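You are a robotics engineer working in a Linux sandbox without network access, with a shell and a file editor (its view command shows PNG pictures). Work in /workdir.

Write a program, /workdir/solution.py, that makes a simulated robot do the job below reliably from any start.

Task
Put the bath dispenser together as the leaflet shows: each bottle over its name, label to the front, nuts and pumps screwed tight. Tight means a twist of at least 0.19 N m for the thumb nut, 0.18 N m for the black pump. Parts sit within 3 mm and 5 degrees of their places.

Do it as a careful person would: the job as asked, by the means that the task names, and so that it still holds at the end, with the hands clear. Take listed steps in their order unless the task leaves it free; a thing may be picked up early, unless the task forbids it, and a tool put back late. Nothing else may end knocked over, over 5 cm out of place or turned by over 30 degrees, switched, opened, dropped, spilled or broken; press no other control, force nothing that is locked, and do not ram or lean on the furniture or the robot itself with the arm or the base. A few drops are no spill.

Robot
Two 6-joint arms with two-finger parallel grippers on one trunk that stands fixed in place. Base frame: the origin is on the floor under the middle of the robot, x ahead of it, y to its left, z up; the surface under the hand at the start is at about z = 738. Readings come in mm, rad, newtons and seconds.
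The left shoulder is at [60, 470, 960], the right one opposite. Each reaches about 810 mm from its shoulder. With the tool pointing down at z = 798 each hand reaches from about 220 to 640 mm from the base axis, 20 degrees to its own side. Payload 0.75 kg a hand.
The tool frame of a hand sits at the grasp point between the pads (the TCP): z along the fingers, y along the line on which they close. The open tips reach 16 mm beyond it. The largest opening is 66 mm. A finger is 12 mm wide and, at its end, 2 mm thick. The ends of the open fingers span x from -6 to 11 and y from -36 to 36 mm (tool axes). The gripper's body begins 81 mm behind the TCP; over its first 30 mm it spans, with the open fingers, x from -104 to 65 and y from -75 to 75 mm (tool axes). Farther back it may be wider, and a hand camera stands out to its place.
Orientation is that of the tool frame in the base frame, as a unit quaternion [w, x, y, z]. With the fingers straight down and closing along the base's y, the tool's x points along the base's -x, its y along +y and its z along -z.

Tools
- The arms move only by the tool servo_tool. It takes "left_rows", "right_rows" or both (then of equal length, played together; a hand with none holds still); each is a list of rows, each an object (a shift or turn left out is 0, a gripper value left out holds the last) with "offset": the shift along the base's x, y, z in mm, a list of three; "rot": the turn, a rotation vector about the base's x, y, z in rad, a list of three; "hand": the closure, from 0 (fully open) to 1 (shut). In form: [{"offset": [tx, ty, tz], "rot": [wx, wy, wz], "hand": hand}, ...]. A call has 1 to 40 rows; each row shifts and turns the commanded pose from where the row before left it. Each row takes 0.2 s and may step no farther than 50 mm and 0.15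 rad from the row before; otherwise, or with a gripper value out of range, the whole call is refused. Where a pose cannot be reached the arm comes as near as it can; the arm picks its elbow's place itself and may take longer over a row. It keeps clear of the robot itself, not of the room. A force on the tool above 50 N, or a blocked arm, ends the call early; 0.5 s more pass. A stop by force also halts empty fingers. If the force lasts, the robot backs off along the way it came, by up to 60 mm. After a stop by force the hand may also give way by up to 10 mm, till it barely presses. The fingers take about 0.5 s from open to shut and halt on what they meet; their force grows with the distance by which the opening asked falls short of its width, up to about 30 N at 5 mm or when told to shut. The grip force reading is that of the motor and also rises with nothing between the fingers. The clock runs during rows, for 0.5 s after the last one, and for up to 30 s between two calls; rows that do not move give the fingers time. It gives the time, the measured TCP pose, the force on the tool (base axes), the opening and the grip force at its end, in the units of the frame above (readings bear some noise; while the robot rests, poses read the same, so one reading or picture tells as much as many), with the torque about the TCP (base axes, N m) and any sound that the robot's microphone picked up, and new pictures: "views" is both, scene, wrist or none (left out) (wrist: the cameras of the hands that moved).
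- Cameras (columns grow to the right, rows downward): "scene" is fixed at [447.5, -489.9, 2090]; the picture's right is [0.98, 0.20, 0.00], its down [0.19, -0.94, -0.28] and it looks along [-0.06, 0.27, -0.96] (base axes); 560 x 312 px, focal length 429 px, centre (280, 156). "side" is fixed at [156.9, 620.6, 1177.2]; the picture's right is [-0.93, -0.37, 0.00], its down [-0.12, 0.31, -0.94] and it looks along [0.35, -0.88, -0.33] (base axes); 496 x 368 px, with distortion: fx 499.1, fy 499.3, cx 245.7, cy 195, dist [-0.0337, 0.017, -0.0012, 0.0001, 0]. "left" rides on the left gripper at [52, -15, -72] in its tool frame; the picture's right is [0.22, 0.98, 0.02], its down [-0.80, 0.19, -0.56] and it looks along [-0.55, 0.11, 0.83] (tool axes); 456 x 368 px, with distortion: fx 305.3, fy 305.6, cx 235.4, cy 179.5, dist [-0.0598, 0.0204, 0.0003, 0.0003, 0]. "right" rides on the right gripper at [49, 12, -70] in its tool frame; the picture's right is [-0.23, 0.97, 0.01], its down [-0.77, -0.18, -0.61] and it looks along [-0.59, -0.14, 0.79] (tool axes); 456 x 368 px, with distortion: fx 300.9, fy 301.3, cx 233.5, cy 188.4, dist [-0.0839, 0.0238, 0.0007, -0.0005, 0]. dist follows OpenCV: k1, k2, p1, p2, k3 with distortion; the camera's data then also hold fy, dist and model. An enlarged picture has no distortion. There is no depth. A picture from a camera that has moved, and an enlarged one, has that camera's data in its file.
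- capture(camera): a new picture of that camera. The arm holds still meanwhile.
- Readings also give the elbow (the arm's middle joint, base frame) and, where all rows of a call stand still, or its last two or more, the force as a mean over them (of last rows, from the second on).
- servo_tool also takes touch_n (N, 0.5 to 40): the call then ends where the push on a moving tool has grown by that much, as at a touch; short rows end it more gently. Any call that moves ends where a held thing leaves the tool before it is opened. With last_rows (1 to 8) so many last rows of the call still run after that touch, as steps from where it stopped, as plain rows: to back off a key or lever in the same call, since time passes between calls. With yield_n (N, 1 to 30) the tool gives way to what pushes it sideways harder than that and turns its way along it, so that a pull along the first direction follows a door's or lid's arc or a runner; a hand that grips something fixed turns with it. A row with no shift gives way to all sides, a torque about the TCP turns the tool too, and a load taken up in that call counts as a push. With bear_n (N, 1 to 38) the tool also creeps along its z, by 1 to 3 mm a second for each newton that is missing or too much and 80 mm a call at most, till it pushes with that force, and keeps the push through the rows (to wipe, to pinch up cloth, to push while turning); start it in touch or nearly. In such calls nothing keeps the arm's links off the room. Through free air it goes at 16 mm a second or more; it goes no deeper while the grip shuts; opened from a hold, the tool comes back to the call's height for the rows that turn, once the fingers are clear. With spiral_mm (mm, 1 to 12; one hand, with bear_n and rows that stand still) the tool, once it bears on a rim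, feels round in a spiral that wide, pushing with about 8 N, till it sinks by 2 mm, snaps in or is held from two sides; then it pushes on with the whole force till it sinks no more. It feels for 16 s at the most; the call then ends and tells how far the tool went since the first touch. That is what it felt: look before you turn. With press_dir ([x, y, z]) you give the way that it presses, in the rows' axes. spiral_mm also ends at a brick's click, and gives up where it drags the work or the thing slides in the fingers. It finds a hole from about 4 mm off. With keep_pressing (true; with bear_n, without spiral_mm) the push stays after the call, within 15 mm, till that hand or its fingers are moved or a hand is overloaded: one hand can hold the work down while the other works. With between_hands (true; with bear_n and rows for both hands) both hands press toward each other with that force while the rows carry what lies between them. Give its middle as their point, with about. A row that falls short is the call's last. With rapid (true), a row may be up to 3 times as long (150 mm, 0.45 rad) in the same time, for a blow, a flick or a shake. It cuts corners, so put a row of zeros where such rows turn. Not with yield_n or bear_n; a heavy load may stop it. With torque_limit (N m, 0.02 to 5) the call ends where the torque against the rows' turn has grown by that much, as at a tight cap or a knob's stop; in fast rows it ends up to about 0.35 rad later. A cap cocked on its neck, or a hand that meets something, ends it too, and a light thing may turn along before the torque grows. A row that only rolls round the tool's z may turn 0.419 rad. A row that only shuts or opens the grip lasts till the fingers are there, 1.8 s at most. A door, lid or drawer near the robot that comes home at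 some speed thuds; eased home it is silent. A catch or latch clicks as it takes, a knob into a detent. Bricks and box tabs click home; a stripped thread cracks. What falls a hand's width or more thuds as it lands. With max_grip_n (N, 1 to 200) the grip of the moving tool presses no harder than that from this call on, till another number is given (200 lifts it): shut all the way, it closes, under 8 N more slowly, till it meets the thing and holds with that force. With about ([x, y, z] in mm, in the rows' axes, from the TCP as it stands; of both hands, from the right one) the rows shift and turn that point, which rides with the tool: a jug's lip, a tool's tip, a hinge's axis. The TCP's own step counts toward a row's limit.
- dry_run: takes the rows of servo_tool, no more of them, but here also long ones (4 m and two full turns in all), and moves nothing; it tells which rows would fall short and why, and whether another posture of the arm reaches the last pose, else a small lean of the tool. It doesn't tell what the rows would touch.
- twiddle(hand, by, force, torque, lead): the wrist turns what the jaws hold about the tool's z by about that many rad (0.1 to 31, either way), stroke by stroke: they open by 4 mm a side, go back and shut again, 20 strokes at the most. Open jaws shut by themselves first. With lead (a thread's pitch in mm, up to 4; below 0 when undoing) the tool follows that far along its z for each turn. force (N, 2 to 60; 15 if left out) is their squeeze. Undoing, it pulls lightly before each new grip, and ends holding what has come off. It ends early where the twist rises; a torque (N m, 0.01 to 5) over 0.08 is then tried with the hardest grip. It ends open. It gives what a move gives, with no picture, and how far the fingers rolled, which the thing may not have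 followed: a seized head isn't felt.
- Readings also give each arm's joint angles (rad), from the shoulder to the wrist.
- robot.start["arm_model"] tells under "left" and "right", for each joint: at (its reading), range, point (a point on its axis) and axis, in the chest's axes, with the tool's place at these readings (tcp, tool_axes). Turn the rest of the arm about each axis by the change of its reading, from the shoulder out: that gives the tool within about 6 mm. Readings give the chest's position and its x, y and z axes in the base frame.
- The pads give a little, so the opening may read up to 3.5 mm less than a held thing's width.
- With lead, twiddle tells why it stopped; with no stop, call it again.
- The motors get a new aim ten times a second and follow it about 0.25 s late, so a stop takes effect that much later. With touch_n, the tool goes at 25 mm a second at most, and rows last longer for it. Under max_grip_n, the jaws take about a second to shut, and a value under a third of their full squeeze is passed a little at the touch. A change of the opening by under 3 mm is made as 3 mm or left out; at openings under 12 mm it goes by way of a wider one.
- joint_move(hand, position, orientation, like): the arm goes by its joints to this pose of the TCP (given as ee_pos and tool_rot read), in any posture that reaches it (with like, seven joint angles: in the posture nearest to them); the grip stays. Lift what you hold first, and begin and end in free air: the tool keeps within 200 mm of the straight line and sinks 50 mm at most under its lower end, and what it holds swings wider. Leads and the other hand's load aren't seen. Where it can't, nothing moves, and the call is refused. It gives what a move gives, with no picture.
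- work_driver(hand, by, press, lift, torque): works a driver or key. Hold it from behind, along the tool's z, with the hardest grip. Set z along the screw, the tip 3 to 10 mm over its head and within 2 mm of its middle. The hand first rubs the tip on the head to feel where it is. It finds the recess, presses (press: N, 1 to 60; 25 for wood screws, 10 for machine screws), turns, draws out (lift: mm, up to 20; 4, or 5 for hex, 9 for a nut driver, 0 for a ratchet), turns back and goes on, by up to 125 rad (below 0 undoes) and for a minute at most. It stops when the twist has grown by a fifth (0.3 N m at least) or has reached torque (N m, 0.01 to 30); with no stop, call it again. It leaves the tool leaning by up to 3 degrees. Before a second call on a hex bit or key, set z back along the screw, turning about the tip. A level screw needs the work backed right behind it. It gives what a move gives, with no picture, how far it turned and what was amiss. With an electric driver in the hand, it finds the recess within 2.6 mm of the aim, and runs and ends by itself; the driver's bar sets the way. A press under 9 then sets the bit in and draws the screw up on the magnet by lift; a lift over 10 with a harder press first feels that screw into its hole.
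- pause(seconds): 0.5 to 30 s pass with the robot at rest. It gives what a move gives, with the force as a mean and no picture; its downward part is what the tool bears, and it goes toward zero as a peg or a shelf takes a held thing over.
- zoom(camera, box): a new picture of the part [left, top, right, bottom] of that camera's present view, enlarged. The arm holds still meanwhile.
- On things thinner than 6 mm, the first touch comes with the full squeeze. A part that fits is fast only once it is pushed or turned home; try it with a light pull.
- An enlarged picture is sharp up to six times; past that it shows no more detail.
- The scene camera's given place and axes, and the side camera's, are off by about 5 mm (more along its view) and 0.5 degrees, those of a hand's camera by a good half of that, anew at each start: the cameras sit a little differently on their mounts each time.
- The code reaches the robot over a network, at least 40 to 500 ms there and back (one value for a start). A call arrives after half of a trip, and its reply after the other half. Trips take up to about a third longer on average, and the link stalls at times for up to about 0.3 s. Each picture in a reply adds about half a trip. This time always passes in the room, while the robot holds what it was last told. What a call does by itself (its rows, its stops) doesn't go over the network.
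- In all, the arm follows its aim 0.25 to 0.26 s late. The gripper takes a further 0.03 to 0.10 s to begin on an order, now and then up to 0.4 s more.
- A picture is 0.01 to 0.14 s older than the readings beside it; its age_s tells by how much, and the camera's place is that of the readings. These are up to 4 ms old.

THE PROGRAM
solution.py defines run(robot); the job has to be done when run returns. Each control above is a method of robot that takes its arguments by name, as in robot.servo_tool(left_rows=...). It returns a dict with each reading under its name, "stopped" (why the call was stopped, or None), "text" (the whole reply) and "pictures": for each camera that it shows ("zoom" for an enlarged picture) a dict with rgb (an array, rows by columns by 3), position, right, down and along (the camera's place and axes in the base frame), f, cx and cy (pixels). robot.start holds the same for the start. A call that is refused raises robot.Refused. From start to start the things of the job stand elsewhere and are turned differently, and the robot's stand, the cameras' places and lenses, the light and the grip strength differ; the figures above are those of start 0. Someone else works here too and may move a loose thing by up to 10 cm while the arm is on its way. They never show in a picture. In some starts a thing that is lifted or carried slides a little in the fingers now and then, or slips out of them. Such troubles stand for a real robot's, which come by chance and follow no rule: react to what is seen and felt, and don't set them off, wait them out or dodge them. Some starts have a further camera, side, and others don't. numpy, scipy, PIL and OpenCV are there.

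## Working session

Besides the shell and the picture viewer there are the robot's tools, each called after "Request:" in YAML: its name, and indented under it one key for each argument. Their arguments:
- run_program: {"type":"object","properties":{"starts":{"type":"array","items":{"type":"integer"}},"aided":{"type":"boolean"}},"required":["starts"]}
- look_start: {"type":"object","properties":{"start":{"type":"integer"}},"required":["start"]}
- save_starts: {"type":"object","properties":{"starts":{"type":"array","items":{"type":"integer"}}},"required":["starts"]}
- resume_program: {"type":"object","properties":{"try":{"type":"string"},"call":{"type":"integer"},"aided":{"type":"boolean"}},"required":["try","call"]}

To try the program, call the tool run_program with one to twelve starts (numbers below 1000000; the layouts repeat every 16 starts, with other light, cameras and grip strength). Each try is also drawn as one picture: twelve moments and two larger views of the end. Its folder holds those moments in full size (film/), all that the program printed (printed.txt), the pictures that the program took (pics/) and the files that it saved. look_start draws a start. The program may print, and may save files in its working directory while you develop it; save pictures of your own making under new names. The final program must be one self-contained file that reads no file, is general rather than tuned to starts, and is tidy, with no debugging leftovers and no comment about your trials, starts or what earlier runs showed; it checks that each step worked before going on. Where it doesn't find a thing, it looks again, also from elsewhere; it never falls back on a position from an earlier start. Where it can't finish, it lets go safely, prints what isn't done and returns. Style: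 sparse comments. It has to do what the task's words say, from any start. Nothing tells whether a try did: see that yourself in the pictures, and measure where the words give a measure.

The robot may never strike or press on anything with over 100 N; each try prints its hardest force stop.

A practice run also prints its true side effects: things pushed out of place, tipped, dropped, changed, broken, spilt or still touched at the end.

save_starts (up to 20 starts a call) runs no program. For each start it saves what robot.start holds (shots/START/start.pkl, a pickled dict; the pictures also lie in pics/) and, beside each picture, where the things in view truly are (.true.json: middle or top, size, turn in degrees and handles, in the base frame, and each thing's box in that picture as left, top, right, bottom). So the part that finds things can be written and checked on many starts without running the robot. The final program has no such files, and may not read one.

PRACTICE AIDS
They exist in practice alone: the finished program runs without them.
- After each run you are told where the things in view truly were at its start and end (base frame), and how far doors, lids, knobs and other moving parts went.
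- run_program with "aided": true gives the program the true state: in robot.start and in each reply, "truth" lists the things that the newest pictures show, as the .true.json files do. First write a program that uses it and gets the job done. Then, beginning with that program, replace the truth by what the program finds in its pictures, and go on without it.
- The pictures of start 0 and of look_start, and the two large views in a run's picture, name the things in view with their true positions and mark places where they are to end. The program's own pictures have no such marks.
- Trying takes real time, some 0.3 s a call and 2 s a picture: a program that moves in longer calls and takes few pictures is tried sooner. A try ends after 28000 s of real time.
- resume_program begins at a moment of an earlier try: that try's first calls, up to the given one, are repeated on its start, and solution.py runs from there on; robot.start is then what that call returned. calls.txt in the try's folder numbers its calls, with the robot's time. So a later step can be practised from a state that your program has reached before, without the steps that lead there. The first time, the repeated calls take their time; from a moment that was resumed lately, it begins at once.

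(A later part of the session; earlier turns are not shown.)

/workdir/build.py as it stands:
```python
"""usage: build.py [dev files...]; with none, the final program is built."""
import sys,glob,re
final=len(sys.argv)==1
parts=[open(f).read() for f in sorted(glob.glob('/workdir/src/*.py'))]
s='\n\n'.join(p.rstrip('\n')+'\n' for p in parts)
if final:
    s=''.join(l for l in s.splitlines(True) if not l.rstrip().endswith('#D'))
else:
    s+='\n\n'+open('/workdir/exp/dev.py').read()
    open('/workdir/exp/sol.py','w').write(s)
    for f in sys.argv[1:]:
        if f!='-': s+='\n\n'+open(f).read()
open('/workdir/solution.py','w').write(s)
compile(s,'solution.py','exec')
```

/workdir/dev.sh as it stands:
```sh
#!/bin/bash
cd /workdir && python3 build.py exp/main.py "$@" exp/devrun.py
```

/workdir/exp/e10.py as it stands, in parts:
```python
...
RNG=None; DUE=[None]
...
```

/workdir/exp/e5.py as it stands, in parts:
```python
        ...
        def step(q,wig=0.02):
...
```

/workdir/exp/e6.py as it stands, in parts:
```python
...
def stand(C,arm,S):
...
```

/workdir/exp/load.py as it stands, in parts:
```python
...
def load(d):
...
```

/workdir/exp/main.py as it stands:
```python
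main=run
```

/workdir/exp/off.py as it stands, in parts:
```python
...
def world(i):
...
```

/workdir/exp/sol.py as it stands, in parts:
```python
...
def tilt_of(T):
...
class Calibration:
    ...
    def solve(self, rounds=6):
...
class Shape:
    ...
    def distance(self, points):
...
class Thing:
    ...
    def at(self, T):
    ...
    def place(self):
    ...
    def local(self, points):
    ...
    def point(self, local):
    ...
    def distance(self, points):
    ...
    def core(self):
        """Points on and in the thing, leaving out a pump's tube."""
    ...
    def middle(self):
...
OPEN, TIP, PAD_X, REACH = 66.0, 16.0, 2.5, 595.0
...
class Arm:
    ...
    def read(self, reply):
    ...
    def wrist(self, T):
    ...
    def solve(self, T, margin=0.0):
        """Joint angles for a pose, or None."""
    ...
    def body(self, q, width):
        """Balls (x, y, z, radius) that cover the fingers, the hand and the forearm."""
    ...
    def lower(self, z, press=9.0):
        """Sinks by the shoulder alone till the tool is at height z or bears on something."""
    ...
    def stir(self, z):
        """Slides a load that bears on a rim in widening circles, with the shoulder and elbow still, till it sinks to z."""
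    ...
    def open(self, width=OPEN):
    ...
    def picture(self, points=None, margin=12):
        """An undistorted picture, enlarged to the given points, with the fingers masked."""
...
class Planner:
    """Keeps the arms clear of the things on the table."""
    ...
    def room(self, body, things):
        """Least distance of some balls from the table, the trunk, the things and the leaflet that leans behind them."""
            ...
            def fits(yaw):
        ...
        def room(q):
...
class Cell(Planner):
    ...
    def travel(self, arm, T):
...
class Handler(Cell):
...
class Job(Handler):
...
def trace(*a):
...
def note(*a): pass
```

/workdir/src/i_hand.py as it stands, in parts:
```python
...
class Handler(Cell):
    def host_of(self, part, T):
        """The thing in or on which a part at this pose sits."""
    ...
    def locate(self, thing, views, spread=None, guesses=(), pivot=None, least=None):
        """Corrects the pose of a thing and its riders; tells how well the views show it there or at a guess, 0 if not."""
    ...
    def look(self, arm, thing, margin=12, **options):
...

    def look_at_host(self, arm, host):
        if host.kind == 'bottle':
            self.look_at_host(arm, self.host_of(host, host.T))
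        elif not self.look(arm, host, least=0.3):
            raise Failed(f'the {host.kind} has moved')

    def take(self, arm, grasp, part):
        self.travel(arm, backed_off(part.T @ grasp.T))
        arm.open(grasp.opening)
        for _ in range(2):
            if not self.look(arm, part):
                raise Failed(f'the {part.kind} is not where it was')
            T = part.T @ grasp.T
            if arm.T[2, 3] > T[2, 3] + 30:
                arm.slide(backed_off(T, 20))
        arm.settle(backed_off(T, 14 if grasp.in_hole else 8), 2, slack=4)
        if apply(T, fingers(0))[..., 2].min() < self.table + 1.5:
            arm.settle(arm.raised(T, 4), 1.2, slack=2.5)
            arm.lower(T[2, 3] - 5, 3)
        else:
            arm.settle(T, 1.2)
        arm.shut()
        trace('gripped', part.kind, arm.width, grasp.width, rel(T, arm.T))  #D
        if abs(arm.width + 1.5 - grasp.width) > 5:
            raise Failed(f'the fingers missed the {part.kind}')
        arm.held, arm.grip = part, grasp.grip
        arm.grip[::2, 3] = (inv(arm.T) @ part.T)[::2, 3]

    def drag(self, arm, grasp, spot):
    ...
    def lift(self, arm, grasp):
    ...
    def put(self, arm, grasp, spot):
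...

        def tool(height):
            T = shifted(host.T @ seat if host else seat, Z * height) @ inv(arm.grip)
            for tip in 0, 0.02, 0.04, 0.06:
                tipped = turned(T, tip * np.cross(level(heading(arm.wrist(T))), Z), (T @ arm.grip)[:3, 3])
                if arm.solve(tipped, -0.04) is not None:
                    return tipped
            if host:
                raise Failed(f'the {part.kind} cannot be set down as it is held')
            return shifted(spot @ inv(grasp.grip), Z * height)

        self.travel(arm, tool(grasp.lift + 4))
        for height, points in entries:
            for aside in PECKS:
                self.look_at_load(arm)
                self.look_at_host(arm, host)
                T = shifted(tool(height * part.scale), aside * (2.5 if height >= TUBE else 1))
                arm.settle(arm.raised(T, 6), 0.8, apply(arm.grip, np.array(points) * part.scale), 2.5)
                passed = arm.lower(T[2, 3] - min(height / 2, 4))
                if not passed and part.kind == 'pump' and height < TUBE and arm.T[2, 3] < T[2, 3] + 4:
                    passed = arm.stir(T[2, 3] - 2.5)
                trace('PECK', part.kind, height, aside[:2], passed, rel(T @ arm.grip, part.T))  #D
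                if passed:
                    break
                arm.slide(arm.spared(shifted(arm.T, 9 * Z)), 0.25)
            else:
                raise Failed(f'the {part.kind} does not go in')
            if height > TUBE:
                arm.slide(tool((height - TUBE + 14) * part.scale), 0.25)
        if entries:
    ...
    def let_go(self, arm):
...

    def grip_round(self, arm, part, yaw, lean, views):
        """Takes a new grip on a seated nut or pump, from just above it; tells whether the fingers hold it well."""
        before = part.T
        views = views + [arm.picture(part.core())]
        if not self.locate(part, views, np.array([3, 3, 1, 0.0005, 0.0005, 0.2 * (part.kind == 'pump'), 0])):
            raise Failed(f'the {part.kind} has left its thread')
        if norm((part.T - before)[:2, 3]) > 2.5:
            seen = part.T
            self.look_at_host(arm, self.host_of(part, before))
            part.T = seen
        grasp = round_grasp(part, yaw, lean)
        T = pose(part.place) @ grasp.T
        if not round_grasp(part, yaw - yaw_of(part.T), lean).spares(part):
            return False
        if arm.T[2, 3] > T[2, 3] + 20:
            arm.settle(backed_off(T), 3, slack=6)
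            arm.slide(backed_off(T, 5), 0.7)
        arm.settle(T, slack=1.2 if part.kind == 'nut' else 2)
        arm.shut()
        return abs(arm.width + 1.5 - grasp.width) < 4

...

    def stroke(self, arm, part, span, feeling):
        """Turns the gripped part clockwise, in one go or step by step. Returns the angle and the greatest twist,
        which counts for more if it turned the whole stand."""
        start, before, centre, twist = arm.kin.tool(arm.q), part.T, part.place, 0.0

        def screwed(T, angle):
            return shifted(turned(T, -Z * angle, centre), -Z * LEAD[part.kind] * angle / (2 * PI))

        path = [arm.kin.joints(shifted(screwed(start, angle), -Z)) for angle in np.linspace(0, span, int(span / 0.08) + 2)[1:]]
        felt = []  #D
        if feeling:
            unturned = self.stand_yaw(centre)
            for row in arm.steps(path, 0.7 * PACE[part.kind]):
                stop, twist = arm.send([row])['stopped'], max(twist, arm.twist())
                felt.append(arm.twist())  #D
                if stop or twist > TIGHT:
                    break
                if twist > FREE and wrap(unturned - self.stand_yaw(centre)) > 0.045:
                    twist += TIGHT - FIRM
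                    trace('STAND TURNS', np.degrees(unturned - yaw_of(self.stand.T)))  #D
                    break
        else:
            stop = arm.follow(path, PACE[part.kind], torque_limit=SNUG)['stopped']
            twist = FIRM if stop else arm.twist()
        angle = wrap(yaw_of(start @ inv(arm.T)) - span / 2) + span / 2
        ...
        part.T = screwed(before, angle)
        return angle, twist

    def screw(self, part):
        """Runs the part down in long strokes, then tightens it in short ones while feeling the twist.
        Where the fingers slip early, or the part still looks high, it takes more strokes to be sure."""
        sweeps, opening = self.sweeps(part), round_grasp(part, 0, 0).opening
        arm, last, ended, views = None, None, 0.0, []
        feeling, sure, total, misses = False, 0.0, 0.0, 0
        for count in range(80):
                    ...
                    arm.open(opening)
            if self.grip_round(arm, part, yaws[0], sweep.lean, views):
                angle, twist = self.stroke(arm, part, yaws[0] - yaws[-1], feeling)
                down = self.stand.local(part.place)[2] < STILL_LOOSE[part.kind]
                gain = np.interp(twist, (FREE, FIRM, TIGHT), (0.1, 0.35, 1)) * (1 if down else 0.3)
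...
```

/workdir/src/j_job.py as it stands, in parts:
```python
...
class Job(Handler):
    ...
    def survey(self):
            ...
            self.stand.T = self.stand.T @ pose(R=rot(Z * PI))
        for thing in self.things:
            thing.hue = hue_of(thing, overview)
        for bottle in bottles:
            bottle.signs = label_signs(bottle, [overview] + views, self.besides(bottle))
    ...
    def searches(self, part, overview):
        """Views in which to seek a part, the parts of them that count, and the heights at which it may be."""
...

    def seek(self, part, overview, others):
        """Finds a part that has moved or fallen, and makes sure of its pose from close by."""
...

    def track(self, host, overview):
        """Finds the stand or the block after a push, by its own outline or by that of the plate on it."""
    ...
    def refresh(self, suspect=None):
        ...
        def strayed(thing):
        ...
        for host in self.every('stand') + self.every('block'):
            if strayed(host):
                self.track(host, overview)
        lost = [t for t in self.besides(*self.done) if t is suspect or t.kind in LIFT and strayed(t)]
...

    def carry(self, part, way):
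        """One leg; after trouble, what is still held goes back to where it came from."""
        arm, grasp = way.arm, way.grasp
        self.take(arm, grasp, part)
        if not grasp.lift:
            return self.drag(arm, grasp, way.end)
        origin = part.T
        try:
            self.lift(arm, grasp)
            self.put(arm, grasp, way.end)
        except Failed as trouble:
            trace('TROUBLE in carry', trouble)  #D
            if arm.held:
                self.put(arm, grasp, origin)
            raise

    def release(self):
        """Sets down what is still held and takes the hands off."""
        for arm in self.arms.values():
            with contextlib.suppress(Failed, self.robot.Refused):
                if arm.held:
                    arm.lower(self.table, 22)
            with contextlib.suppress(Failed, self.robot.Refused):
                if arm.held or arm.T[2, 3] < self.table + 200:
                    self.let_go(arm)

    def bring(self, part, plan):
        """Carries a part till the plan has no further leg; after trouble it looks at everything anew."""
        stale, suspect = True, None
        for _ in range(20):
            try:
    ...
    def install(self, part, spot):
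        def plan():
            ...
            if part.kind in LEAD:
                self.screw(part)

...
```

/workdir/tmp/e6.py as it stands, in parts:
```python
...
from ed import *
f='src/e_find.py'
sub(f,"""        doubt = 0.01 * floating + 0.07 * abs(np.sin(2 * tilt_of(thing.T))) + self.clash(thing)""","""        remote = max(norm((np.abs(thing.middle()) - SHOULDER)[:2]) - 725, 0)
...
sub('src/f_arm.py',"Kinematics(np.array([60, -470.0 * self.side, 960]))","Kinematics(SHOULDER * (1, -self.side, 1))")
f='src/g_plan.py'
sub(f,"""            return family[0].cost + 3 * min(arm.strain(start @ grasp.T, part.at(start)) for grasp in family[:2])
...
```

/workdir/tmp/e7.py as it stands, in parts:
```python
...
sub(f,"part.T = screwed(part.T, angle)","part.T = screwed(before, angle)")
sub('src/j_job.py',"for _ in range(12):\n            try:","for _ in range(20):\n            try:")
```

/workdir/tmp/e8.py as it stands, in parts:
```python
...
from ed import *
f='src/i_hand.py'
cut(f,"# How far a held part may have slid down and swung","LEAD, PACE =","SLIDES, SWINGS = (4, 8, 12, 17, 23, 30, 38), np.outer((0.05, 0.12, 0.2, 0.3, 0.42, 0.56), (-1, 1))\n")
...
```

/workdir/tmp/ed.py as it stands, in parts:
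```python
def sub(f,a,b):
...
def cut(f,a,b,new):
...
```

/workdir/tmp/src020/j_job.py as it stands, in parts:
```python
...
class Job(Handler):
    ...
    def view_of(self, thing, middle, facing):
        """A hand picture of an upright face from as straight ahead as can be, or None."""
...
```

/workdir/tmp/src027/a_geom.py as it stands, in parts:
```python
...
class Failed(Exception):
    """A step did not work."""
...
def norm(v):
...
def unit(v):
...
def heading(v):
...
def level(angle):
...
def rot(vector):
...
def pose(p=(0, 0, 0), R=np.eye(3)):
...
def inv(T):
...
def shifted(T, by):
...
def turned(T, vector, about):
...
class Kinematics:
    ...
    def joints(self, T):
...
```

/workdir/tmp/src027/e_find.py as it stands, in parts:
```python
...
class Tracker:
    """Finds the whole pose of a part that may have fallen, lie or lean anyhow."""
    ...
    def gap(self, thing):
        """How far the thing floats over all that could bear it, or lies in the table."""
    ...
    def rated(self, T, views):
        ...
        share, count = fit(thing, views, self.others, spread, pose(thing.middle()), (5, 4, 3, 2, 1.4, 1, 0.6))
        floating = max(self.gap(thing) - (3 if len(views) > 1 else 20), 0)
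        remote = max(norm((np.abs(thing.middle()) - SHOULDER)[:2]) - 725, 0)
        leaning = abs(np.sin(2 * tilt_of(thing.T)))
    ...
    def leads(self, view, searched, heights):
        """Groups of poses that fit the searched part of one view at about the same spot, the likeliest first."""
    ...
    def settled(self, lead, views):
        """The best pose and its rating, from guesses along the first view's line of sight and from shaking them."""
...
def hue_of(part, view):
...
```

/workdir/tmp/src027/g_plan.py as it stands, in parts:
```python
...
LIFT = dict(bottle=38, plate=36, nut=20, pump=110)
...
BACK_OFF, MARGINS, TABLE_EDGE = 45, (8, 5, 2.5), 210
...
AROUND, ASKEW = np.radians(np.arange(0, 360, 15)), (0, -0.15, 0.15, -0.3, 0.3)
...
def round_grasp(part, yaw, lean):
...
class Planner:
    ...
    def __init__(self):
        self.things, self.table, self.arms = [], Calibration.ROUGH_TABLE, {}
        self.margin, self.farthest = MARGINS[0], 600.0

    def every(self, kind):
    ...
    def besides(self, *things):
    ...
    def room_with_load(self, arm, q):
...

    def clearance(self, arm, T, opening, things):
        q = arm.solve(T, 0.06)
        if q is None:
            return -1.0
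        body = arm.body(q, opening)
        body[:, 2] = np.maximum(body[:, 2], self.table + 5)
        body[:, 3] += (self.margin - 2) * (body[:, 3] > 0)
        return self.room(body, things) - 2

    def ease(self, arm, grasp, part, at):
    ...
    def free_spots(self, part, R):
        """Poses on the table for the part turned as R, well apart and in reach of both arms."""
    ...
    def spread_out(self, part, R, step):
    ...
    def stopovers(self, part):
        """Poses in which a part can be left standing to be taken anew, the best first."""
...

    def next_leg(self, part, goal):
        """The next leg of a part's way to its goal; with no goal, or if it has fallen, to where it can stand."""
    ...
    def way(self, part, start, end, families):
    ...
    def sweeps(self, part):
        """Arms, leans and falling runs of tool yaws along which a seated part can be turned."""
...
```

```bash
cd /workdir && cp -r src tmp/src028 && sed -n 20,40p exp/off.py && sed -n 95,164p src/a_geom.py && cat > tmp/gp.py <<'E'
# room of the hand at each SEATED (pose from the pivot of the last in-hand fit, lowered to the seated reading)
import sys,glob; sys.path[:0]=['/workdir/exp','/workdir/tmp']
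from off import *
P=world(0); P=P[0] if isinstance(P,tuple) else P; out=collections.defaultdict(list)
for d in sorted(glob.glob('/workdir/runs/02[678]_start*')):
    L=pickle.load(open(d+'/log.pkl','rb')); F,_=pickle.load(open(d+'/fits.pkl','rb')); peck=False
    for l in open(d+'/trace.txt'):
        w=l.split()
        if ' LEG ' in l: arm=P.arms[w[4]]; peck=False
        if ' PECK ' in l: peck=True
        if ' SEATED ' not in l: continue
        n=int(w[0]); f=[f for f in F if f['n']<=n and f['spread'][0]==1.5][-1]
        m=max(i for i in range(f['n']) if L[i]['name']=='servo_tool')
        arm.read(L[m]['r']); A=arm.T; arm.read(L[n-1]['r'])
        T=arm.T@inv(A)@f['pivot']@pose((-PAD_X,0,3-TIP))
        o=[Thing(k,T_,f['k']) for k,T_ in f['others']]; P.table=o[0].place[2]; P.farthest=700
        b=arm.body(arm.kin.joints(T),arm.width+6); b[:,2]=np.maximum(b[:,2],P.table+5)
        out[w[3],peck].append((round(float(P.room(b[b[:,3]>0],o)),1),round(float(P.room(b[b[:,3]==0],o)),1),d[14:],n))
for k,v in out.items(): print(k,len(v),sorted(v)[:4],'|',sorted(v,key=lambda x:x[1])[:2])
E
python3 tmp/gp.py
```

```text
    P=Planner(); P.robot=FR(); P.robot.start=pickle.load(open(f'/workdir/shots/{i}/start.pkl','rb'))
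    P.arms={h:Arm(P,h) for h in('left','right')}; P.things=from_truth(truth(i)); P.table=[t for t in P.things if t.kind=='stand'][0].place[2]
    P.farthest=max(t.surface()[:,0].max() for t in P.things)
    return P

def tool_axes(yaw, lean=0.0, side=0.0):
    """Fingers down, then leaned so that they point along yaw; side leans them across it."""
    return rot(Z * yaw) @ rot(-Y * lean) @ rot(X * side) @ np.diag([-1.0, 1, -1])


# ---------------------------------------------------------------- kinematics

SHOULDER, UPPER_ARM = np.array([60, 470, 960.0]), np.array([59.55, 0, 300])
FOREARM, HAND = 300.0, 199.8
BEND = np.arctan2(UPPER_ARM[0], UPPER_ARM[2])
FLANGE = np.array([[0, 0, 1], [0, 1, 0], [-1, 0, 0.0]])
Q_MIN = np.array([-2.0, -1.2, 0.42, -2.0, 0.2, -2.98])
Q_MAX = np.array([2.0, 1.17, 2.75, 2.0, 2.12, 2.98])


def chain(q):
    """Tool pose, elbow and wrist relative to the shoulder."""
    waist = rot(Z * q[0])
    elbow = waist @ rot(Y * q[1]) @ UPPER_ARM
    R = waist @ rot(Y * (q[1] + q[2] - PI / 2))
    wrist = elbow + R[:, 0] * FOREARM
    R = R @ rot(X * q[3]) @ rot(Y * q[4]) @ rot(X * q[5])
    return pose(wrist + R[:, 0] * HAND, R @ FLANGE), elbow, wrist


def unchain(T):
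    """Joint angles for a tool pose relative to the shoulder; too far gives a straight arm."""
    wrist = T[:3, 3] - T[:3, 2] * HAND
    upper = norm(UPPER_ARM)
    fold = np.arccos(np.clip((wrist @ wrist - upper ** 2 - FOREARM ** 2) / (2 * upper * FOREARM), -1, 1))
    lift = (np.arctan2(norm(wrist[:2]), wrist[2]) - BEND
            - np.arctan2(FOREARM * np.sin(fold), upper + FOREARM * np.cos(fold)))
    M = (rot(Z * heading(wrist)) @ rot(Y * (lift + fold + BEND - PI / 2))).T @ T[:3, :3] @ FLANGE.T
    return np.array([heading(wrist), lift, fold + BEND, np.arctan2(M[1, 0], -M[2, 0]),
                     np.arccos(np.clip(M[0, 0], -1, 1)), np.arctan2(M[0, 1], M[0, 2])])


def within_limits(q, margin=0.0):
    return bool(np.all(q > Q_MIN + margin) and np.all(q < Q_MAX - margin))


class Kinematics:
    """Maps motor readings to true poses. The errors: joint zeros, base tilt and shift, sag, camera mount."""
    SPREAD = np.r_[0.03, 0.01, 0.015, 0.05, 0.03, 0.03, 0.008, 0.008, 1.5, 1.5, 1.5, 0.003, 0.003,
                   3, 3, 3, 0.005, 0.005, 0.005]
    LENS = np.array([50.0, 0, -70])

    def __init__(self, shoulder, errors=np.zeros(19)):
        e = errors * self.SPREAD
        self.shoulder, self.errors, self.zeros, self.sag = shoulder, errors, e[:6], e[11:13]
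        self.base = turned(pose(shoulder + e[8:11]), np.r_[e[6:8], 0], shoulder - 127 * Z)
        self.mount = turned(pose(e[13:16]), e[16:19], self.LENS)

    def bent(self, q):
        pitch = q[1] + q[2] + q[4] * np.cos(q[3])
        return self.zeros + [0, self.sag[0] * np.sin(q[1] + BEND), 0, 0, self.sag[1] * np.sin(pitch), 0]

    def tool(self, q):
        return self.base @ chain(q + self.bent(q))[0]

    def joints(self, T):
        q = unchain(inv(self.base) @ T)
        return q - self.bent(q - self.zeros)

    def as_read(self, q):
        return shifted(chain(q)[0], self.shoulder)

    def camera(self, q, given):
        return self.tool(q) @ self.mount @ inv(self.as_read(q)) @ given
('bottle', True) 90 [(8.1, 9.1, '026_start36', 187), (10.2, 19.5, '026_start38', 216), (13.2, 45.0, '027_start75', 206), (15.0, 43.2, '028_start1003', 205)] | [(23.0, 6.7, '026_start58', 247), (33.7, 6.8, '026_start56', 235)]
('bottle', False) 70 [(15.9, 16.4, '026_start48', 128), (16.5, 37.7, '026_start62', 203), (17.6, 38.3, '027_start78', 218), (17.6, 38.4, '028_start1006', 210)] | [(15.9, 16.4, '026_start48', 128), (21.7, 24.4, '028_start1008', 122)]
('plate', True) 29 [(8.8, 2.1, '026_start49', 416), (9.5, 2.4, '028_start1009', 363), (12.3, 2.8, '027_start73', 375), (13.9, 2.9, '028_start1001', 396)] | [(56.2, 1.4, '028_start1000', 367), (32.5, 2.0, '028_start1003', 368)]
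('nut', False) 34 [(7.4, 5.0, '028_start1003', 793), (9.1, 5.0, '028_start1003', 688), (9.2, 5.0, '028_start1003', 742), (9.5, 5.0, '028_start1003', 845)] | [(20.9, 5.0, '026_start36', 370), (22.1, 5.0, '026_start38', 601)]
('nut', True) 58 [(23.3, 7.3, '028_start1006', 525), (30.7, 8.2, '028_start1009', 403), (30.9, 8.1, '026_start45', 424), (31.6, 8.2, '028_start1005', 436)] | [(63.8, 6.8, '027_start71', 793), (51.4, 6.9, '026_start36', 567)]
('pump', True) 85 [(8.5, 5.9, '026_start38', 886), (11.3, 6.0, '026_start36', 718), (12.2, 6.3, '026_start50', 876), (12.4, 6.3, '027_start66', 862)] | [(26.2, 3.2, '027_start79', 1009), (37.3, 4.1, '027_start79', 844)]
('plate', False) 15 [(-23.2, 5.7, '028_start1006', 383), (12.7, 5.0, '028_start1007', 332), (23.1, 5.0, '026_start50', 348), (25.7, 5.0, '026_start38', 333)] | [(25.7, 5.0, '026_start38', 333), (39.3, 5.0, '026_start45', 346)]
```

```bash
cd /workdir && cat > tmp/edit1.py <<'E'
import sys; sys.path[:0]=['/workdir/tmp']
from ed import *
G,I,J,E_='src/g_plan.py','src/i_hand.py','src/j_job.py','src/e_find.py'
sub(G,'''    def clearance(self, arm, T, opening, things):
        q = arm.solve(T, 0.06)
        if q is None:
            return -1.0
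        body = arm.body(q, opening)
        body[:, 2] = np.maximum(body[:, 2], self.table + 5)
        body[:, 3] += (self.margin - 2) * (body[:, 3] > 0)
        return self.room(body, things) - 2
''','''    def hand_room(self, arm, q, opening, things, padding=0.0):
        body = arm.body(q, opening)
        body[:, 2] = np.maximum(body[:, 2], self.table + 5)
        body[:, 3] += padding * (body[:, 3] > 0)
        return self.room(body, things)

    def clearance(self, arm, T, opening, things):
        q = arm.solve(T, 0.06)
        return -1.0 if q is None else self.hand_room(arm, q, opening, things, self.margin - 2) - 2

    def holding(self, arm, spot, spare=-1.0):
        """The tool's pose that has the load, as it is held now, at the spot; None without reach or room for it."""
        T = spot @ inv(arm.grip)
        for tip in 0, 0.02, 0.04, 0.06:
            tipped = turned(T, tip * np.cross(level(heading(arm.wrist(T))), Z), spot[:3, 3])
            q = arm.solve(tipped, -0.04)
            if q is not None and self.hand_room(arm, q, arm.width + 6, self.besides(arm.held)) > spare:
                return tipped
        return None
''')
sub(G,'''        self.margin, self.farthest = MARGINS[0], 600.0
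''','''        self.margin, self.farthest, self.holes = MARGINS[0], 600.0, []
''')
sub(G,'''    def next_leg(self, part, goal):''','''    def free_holes(self, arm):
        holes = [hole for hole in self.every('block')[0].point(self.holes)
                 if all(t.distance(hole[None] + 15 * Z) > 20 for t in self.every('pump') if t is not arm.held)]
        spots = [pose(hole, rot(Z * yaw)) for hole in holes for yaw in AROUND]
        return sorted(spots, key=lambda T: np.abs(arm.kin.joints(T @ inv(arm.grip))) @ (0, 0, 0, 4, 0, 1))

    def refuge(self, arm, spot, anyhow=False):
        """The spot, or else another one, at which the load can be left as it is held now."""
        def others():
            if not anyhow:
                yield from self.free_holes(arm) if part.kind == 'pump' else self.free_spots(part, spot[:3, :3])
                yield from self.stopovers(part)
            yield from self.spread_out(part, part.T[:3, :3], 3)

        def suits(T, spare):
            return all(self.holding(arm, shifted(T, Z * rise), spare) is not None for rise in (0, LIFT[part.kind] + 5))

        part = arm.held
        if not anyhow and suits(spot, 0):
            return spot
        return next((T for T in others() if suits(T, 4)), spot)

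    def next_leg(self, part, goal):''')

cut(I,'''    def look_at_host(self, arm, host):''','''    def take(self''','''    def look_at_host(self, arm, host):
        host = self.stand if host.kind == 'bottle' else host
        pushed = [host.T @ pose(Y * y, rot(Z * by)) for y in range(-16, 17, 8) for by in np.linspace(-0.12, 0.12, 5)]
        found = self.look(arm, host, least=0.3)
        if found < 0.45 and not self.look(arm, host, 30, guesses=pushed, least=0.3):
            raise Failed(f'the {host.kind} has moved')

''')
cut(I,'''        def tool(height):''','''        self.travel(arm, tool(grasp.lift + 4))''','''        def tool(height):
            T = self.holding(arm, shifted(host.T @ seat if host else seat, Z * height))
            if T is None and host:
                raise Failed(f'the {part.kind} cannot be set down as it is held')
            return shifted(spot @ inv(grasp.grip), Z * height) if T is None else T

''')
sub(I,'''                    passed = arm.stir(T[2, 3] - 2.5)
''','''                    passed = arm.stir(T[2, 3] - 2.5) and arm.lower(T[2, 3] - 5.5, 6)
''')
cut(I,'''    def grip_round(self, arm, part, yaw, lean, views):''','''        grasp = round_grasp(part, yaw, lean)
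        T = pose(part.place) @ grasp.T''','''    def look_at_thread(self, arm, part, spot, views):
        """Finds a seated nut or pump anew, and the stand with it if that has shifted."""
        views = views + [arm.picture(part.core())]
        spread = np.array([3, 3, 1, 0.0005, 0.0005, 0.2 * (part.kind == 'pump'), 0])
        found = self.locate(part, views, spread)
        if not found or norm((self.stand.local(part.place) - spot)[:2]) > 2.5:
            seen = part.T
            self.look_at_host(arm, self.stand)
            part.T = seen if found else shifted(seen, (self.stand.point(spot) - seen[:3, 3]) * (X + Y))
            if not found and not self.look(arm, part, spread=spread):
                raise Failed(f'the {part.kind} has left its thread')

    def grip_round(self, arm, part, yaw, lean):
        """Takes a new grip on a seated nut or pump, from just above it; tells whether the fingers hold it well."""
''')
sub(I,'''    def stroke(self, arm, part, span, feeling):
        """Turns the gripped part clockwise, in one go or step by step. Returns the angle and the greatest twist,
        which counts for more if it turned the whole stand."""
        start, before, centre, twist = arm.kin.tool(arm.q), part.T, part.place, 0.0
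''','''    def stroke(self, arm, part, span, feeling, home):
        """Turns the gripped part clockwise, in one go or step by step, and keeps it from creeping away from home.
        Returns the angle and the greatest twist, which counts for more if it turned the whole stand."""
        start, before, centre, twist = arm.kin.tool(arm.q), part.T, part.place, 0.0
        pull = unit((home - centre) * (X + Y)) * np.clip(0.4 * norm((home - centre)[:2]) - 1, 0, 2.5)
''')
sub(I,'''        path = [arm.kin.joints(shifted(screwed(start, angle), -Z)) for angle in np.linspace(0, span, int(span / 0.08) + 2)[1:]]
''','''        path = [arm.kin.joints(shifted(screwed(start, share * span), share * pull - Z))
                for share in np.linspace(0, 1, int(span / 0.08) + 2)[1:]]
''')
sub(I,'''    def screw(self, part):''','''    def screw(self, part, spot):''')
sub(I,'''        sweeps, opening = self.sweeps(part), round_grasp(part, 0, 0).opening
''','''        sweeps, opening, home = self.sweeps(part), round_grasp(part, 0, 0).opening, part.place
''')
sub(I,'''            if self.grip_round(arm, part, yaws[0], sweep.lean, views):
                angle, twist = self.stroke(arm, part, yaws[0] - yaws[-1], feeling)
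''','''            self.look_at_thread(arm, part, spot, views)
            if self.grip_round(arm, part, yaws[0], sweep.lean):
                angle, twist = self.stroke(arm, part, yaws[0] - yaws[-1], feeling, home)
''')
sub(J,'''                self.screw(part)''','''                self.screw(part, spot)''')
sub(J,'''        for thing in self.things:
            thing.hue = hue_of(thing, overview)
''','''        self.holes = [self.every('block')[0].local(pump.place) for pump in self.every('pump')]
        for thing in self.things:
            thing.hue = hue_of(thing, overview)
''')
sub(J,'''            if strayed(host):
''','''            if suspect or strayed(host):
''')
cut(J,'''    def carry(self, part, way):''','''    def bring(self''','''    def carry(self, part, way):
        """One leg; after trouble, what is still held goes back to where it came from, or to another safe place."""
        arm, grasp = way.arm, way.grasp
        self.take(arm, grasp, part)
        if not grasp.lift:
            return self.drag(arm, grasp, way.end)
        origin = part.T
        try:
            self.lift(arm, grasp)
            self.put(arm, grasp, self.refuge(arm, way.end))
        except Failed as trouble:
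            trace('TROUBLE in carry', trouble)  #D
            if arm.held:
                self.put(arm, grasp, self.refuge(arm, origin))
            raise

    def release(self):
        """Sets down what is still held, in the open if it hangs free, and takes the hands off."""
        for arm in self.arms.values():
            with contextlib.suppress(Failed, self.robot.Refused):
                if arm.held and self.room_with_load(arm, arm.q) > 3:
                    self.travel(arm, shifted(self.refuge(arm, arm.held.T, True) @ inv(arm.grip), 30 * Z))
            with contextlib.suppress(Failed, self.robot.Refused):
                if arm.held:
                    arm.lower(self.table, 22)
            with contextlib.suppress(Failed, self.robot.Refused):
                if arm.held or arm.T[2, 3] < self.table + 200:
                    self.let_go(arm)

''')
E
cat tmp/ed.py; python3 tmp/edit1.py; sed -n 1,94p src/a_geom.py
```

```text
def sub(f,a,b):
    f='/workdir/'+f; s=open(f).read(); assert s.count(a)==1,(f,a,s.count(a)); open(f,'w').write(s.replace(a,b))
def cut(f,a,b,new):
    f='/workdir/'+f; s=open(f).read(); assert s.count(a)==1,(f,a,s.count(a)); i=s.index(a); j=s.index(b,i+1) if b else len(s); open(f,'w').write(s[:i]+new+s[j:])
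"""Assembles the bath dispenser: bottles, locking plate, thumb nuts, pumps.

Lengths are in mm and angles in rad; poses are 4x4 matrices in the base frame.
"""
import collections
import contextlib
import copy
import functools
import heapq
import itertools

import cv2
import numpy as np
from scipy.spatial.transform import Rotation

X, Y, Z = np.eye(3)
PI = np.pi


class Failed(Exception):
    """A step did not work."""


# ---------------------------------------------------------------- geometry

def norm(v):
    return np.linalg.norm(v, axis=-1)


def unit(v):
    return v / np.maximum(norm(v), 1e-9)[..., None]


def wrap(angle, period=2 * PI):
    return (angle + period / 2) % period - period / 2


def heading(v):
    return np.arctan2(v[1], v[0])


def level(angle):
    return np.stack([np.cos(angle), np.sin(angle), np.zeros_like(angle)], -1)


def rot(vector):
    return cv2.Rodrigues(np.asarray(vector, float))[0]


def rotvec(R):
    return Rotation.from_matrix(R[:3, :3]).as_rotvec()


def pose(p=(0, 0, 0), R=np.eye(3)):
    T = np.eye(4)
    T[:3, :3], T[:3, 3] = R, p
    return T


def inv(T):
    return pose(-T[:3, :3].T @ T[:3, 3], T[:3, :3].T)


def apply(T, points):
    return np.asarray(points, float) @ T[:3, :3].T + T[:3, 3]


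def shifted(T, by):
    return pose(T[:3, 3] + by, T[:3, :3])


def turned(T, vector, about):
    R = rot(vector)
    return pose(about - R @ about, R) @ T


def aligning(a, b):
    """Rotation vector that takes direction a to direction b."""
    axis = np.cross(a, b)
    return unit(axis) * np.arctan2(norm(axis), a @ b)


def yaw_of(T):
    return heading(T[:3, 0])


def twist_of(T):
    """The share of a turn that is about the vertical."""
    return np.arctan2(T[1, 0] - T[0, 1], T[0, 0] + T[1, 1])


def tilt_of(T):
    return np.arccos(np.clip(T[2, 2], -1, 1))
```

```bash
cd /workdir && cat > tmp/edit2.py <<'E'
import sys; sys.path[:0]=['/workdir/tmp']
from ed import *
G,I,J,E_='src/g_plan.py','src/i_hand.py','src/j_job.py','src/e_find.py'
sub(G,'''            return all(self.holding(arm, shifted(T, Z * rise), spare) is not None for rise in (0, LIFT[part.kind] + 5))

        part = arm.held
''','''            return all(self.holding(arm, shifted(T, Z * rise), spare) is not None for rise in (0, lift + 4))

        part, lift = arm.held, LIFT[arm.held.kind] * arm.held.scale
''')
cut(J,'''    def seek(self, part, overview, others):''','''    def track(self''','''    def examine(self, tracker, view, lead, shown=4):
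        """Looks closely at the first poses of a lead; returns the rating of the best pose there, and that pose."""
        part, believed = tracker.part, tracker.part.T
        part.T, points = lead[0].T, np.concatenate([thing.core()[::9] for thing in lead[:shown]])
        views = [view, *filter(None, [self.view_of(part, points, np.array([-0.5, side, 1])) for side in (-0.6, 0.6)])]
        part.T = believed
        rating, T = tracker.settled(lead, views) if len(views) > 1 else (0.0, believed)
        trace('REFOUND', part.kind, rating, len(views), part.at(T).middle(), np.degrees(tilt_of(T)), tracker.gap(part.at(T))); note(part, T, lead, views, tracker.others)  #D
        if rating > 0.35 and np.ptp([thing.middle() for thing in lead[:shown]], axis=0).max() > np.ptp(part.core(), axis=0).max():
            closer = self.examine(tracker, view, [part.at(T)] + lead, 1)
            return closer if closer[0] else (rating, T)
        return rating, T

    def seek(self, part, overview, others):
        """Finds a part that may have moved or fallen, and makes sure of its pose from close by."""
        tracker, best = Tracker(part, others, self.table), (0.0, part.T)
        if self.host_of(part, part.T) and tracker.gap(part) < 3:
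            best = self.examine(tracker, overview, [part.at(part.T)])
        for stage, (view, searched, heights) in enumerate(self.searches(part, overview)):
            for lead in itertools.islice(tracker.leads(view, searched, heights), 3 if view is overview else 1):
                if best[0] < 0.5:
                    best = max(best, self.examine(tracker, view, lead), key=lambda pair: pair[0])
            if best[0] > max(0.47 - 0.025 * stage, 0.37):
                part.T, part.signs = best[1], np.zeros(4)
                return
        raise Failed(f'the {part.kind} cannot be found')

''')
sub(E_,'''        floating = max(self.gap(thing) - (3 if len(views) > 1 else 20), 0)
''','''        gap = self.gap(thing) - 17 * (len(views) == 1)
        floating = max(gap - 3, 0) + 3 * np.clip(gap - 1.5, 0, 3) * (thing.kind == 'nut')
''')
E
python3 tmp/edit2.py; python3 build.py -; cat exp/e10.py; sed -n '/def look_at_thread/,/def screw/p' src/i_hand.py | grep -v '#D'
```

```text
# fault injection: drop parts at random moments of the carry
KINDS=('bottle','plate','nut','pump'); SCREW=False; SHARE=dict(bottle=.6,plate=1,nut=1,pump=.67)
RNG=None; DUE=[None]
_travel=Cell.travel
def travel(self,arm,T):
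    if not (arm.held and DUE[0] is arm.held): return _travel(self,arm,T)
    DUE[0]=None
    for o in self.arms.values():
        if o is not arm: self.park(o)
    path=self.route(arm,T); f=RNG.uniform(0,1); arm.go(path[:max(1,int(len(path)*f))],.7)
    part=arm.held; trace('DROP',part.kind,f,part.place-Z*self.table); arm.held=None; w=arm.width
    arm.open(w+5); arm.send([{},{}]); arm.held=part; arm.width=w; arm.shut()
Cell.travel=travel
if not SCREW: Handler.screw=lambda s,p: None
_install=Job.install
def install(self,part,spot):
    DUE[0]=part if part.kind in KINDS and RNG.uniform()<SHARE[part.kind] else None
    self.troubles=0
    try: _install(self,part,spot); trace('INSTALLED',part.kind,self.troubles); print('OK',part.kind,self.troubles)
    except (Failed,SystemError) as e:
        trace('GIVEUP',part.kind,e); print('GIVEUP',part.kind); self.done.append(part); self.release()
        if part.kind in('bottle','plate'): raise Failed('stop')
Job.install=install
_release=Job.release
def release(self):
    _release(self); self.troubles+=1
    if self.troubles==4: raise SystemError
Job.release=release
def main(robot,run=run):
    global RNG
    RNG=np.random.default_rng(int(abs(robot.start['pictures']['scene']['position'][0])*100)+SALT); run(robot)
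SALT=0
    def look_at_thread(self, arm, part, spot, views):
        """Finds a seated nut or pump anew, and the stand with it if that has shifted."""
        views = views + [arm.picture(part.core())]
        spread = np.array([3, 3, 1, 0.0005, 0.0005, 0.2 * (part.kind == 'pump'), 0])
        found = self.locate(part, views, spread)
        if not found or norm((self.stand.local(part.place) - spot)[:2]) > 2.5:
            seen = part.T
            self.look_at_host(arm, self.stand)
            part.T = seen if found else shifted(seen, (self.stand.point(spot) - seen[:3, 3]) * (X + Y))
            if not found and not self.look(arm, part, spread=spread):
                raise Failed(f'the {part.kind} has left its thread')

    def grip_round(self, arm, part, yaw, lean):
        """Takes a new grip on a seated nut or pump, from just above it; tells whether the fingers hold it well."""
        grasp = round_grasp(part, yaw, lean)
        T = pose(part.place) @ grasp.T
        if not round_grasp(part, yaw - yaw_of(part.T), lean).spares(part):
            return False
        if arm.T[2, 3] > T[2, 3] + 20:
            arm.settle(backed_off(T), 3, slack=6)
            arm.slide(backed_off(T, 5), 0.7)
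        arm.settle(T, slack=1.2 if part.kind == 'nut' else 2)
        arm.shut()
        return abs(arm.width + 1.5 - grasp.width) < 4

    def stand_yaw(self, centre):
        guesses = [turned(self.stand.T, -Z * by, centre) for by in (0.03, 0.06, 0.1)]
        self.locate(self.stand, [self.from_above(self.stand.surface())], guesses=guesses, least=0.3)
        return yaw_of(self.stand.T)

    def stroke(self, arm, part, span, feeling, home):
        """Turns the gripped part clockwise, in one go or step by step, and keeps it from creeping away from home.
        Returns the angle and the greatest twist, which counts for more if it turned the whole stand."""
        start, before, centre, twist = arm.kin.tool(arm.q), part.T, part.place, 0.0
        pull = unit((home - centre) * (X + Y)) * np.clip(0.4 * norm((home - centre)[:2]) - 1, 0, 2.5)

        def screwed(T, angle):
```

```bash
cd /workdir && sed -i 's/Handler.screw=lambda s,p: None/Handler.screw=lambda s,*p: None/' exp/e10.py && cat > exp/e11.py <<'E'
# fault injection on top of e10: goal refused / load not seen once / load not seen twice
SHARE=dict(bottle=0,plate=0,nut=0,pump=0); FAULT=[None,0]
_refuge=Planner.refuge
def refuge(self,arm,spot,anyhow=False):
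    _h=Planner.holding
    if FAULT[0]=='refuse':
        FAULT[0]=None; Planner.holding=lambda s,a,T,spare=-1.0: None if norm((T-spot)[:2,3])<1 else _h(s,a,T,spare)
    t=time.time(); T=_refuge(self,arm,spot,anyhow); Planner.holding=_h
    if T is not spot or anyhow: trace('REFUGE',arm.held.kind,anyhow,T is spot,T[:3,3],np.degrees(tilt_of(T)),time.time()-t)
    return T
Planner.refuge=refuge
_lal=Handler.look_at_load
def look_at_load(self,arm):
    FAULT[1]+=1
    if FAULT[0] in('once','twice') and FAULT[1]>=2:
        FAULT[0]='once' if FAULT[0]=='twice' else None; raise Failed('injected')
    _lal(self,arm)
Handler.look_at_load=look_at_load
_install2=Job.install
def install2(self,part,spot):
    FAULT[:]=[RNG.choice(['none','refuse','once','twice'],p=[.4,.25,.1,.25]),0]; trace('FAULT',part.kind,FAULT[0]); _install2(self,part,spot)
Job.install=install2
E
./dev.sh exp/e10.py exp/e11.py
```

```text
(no output)
```

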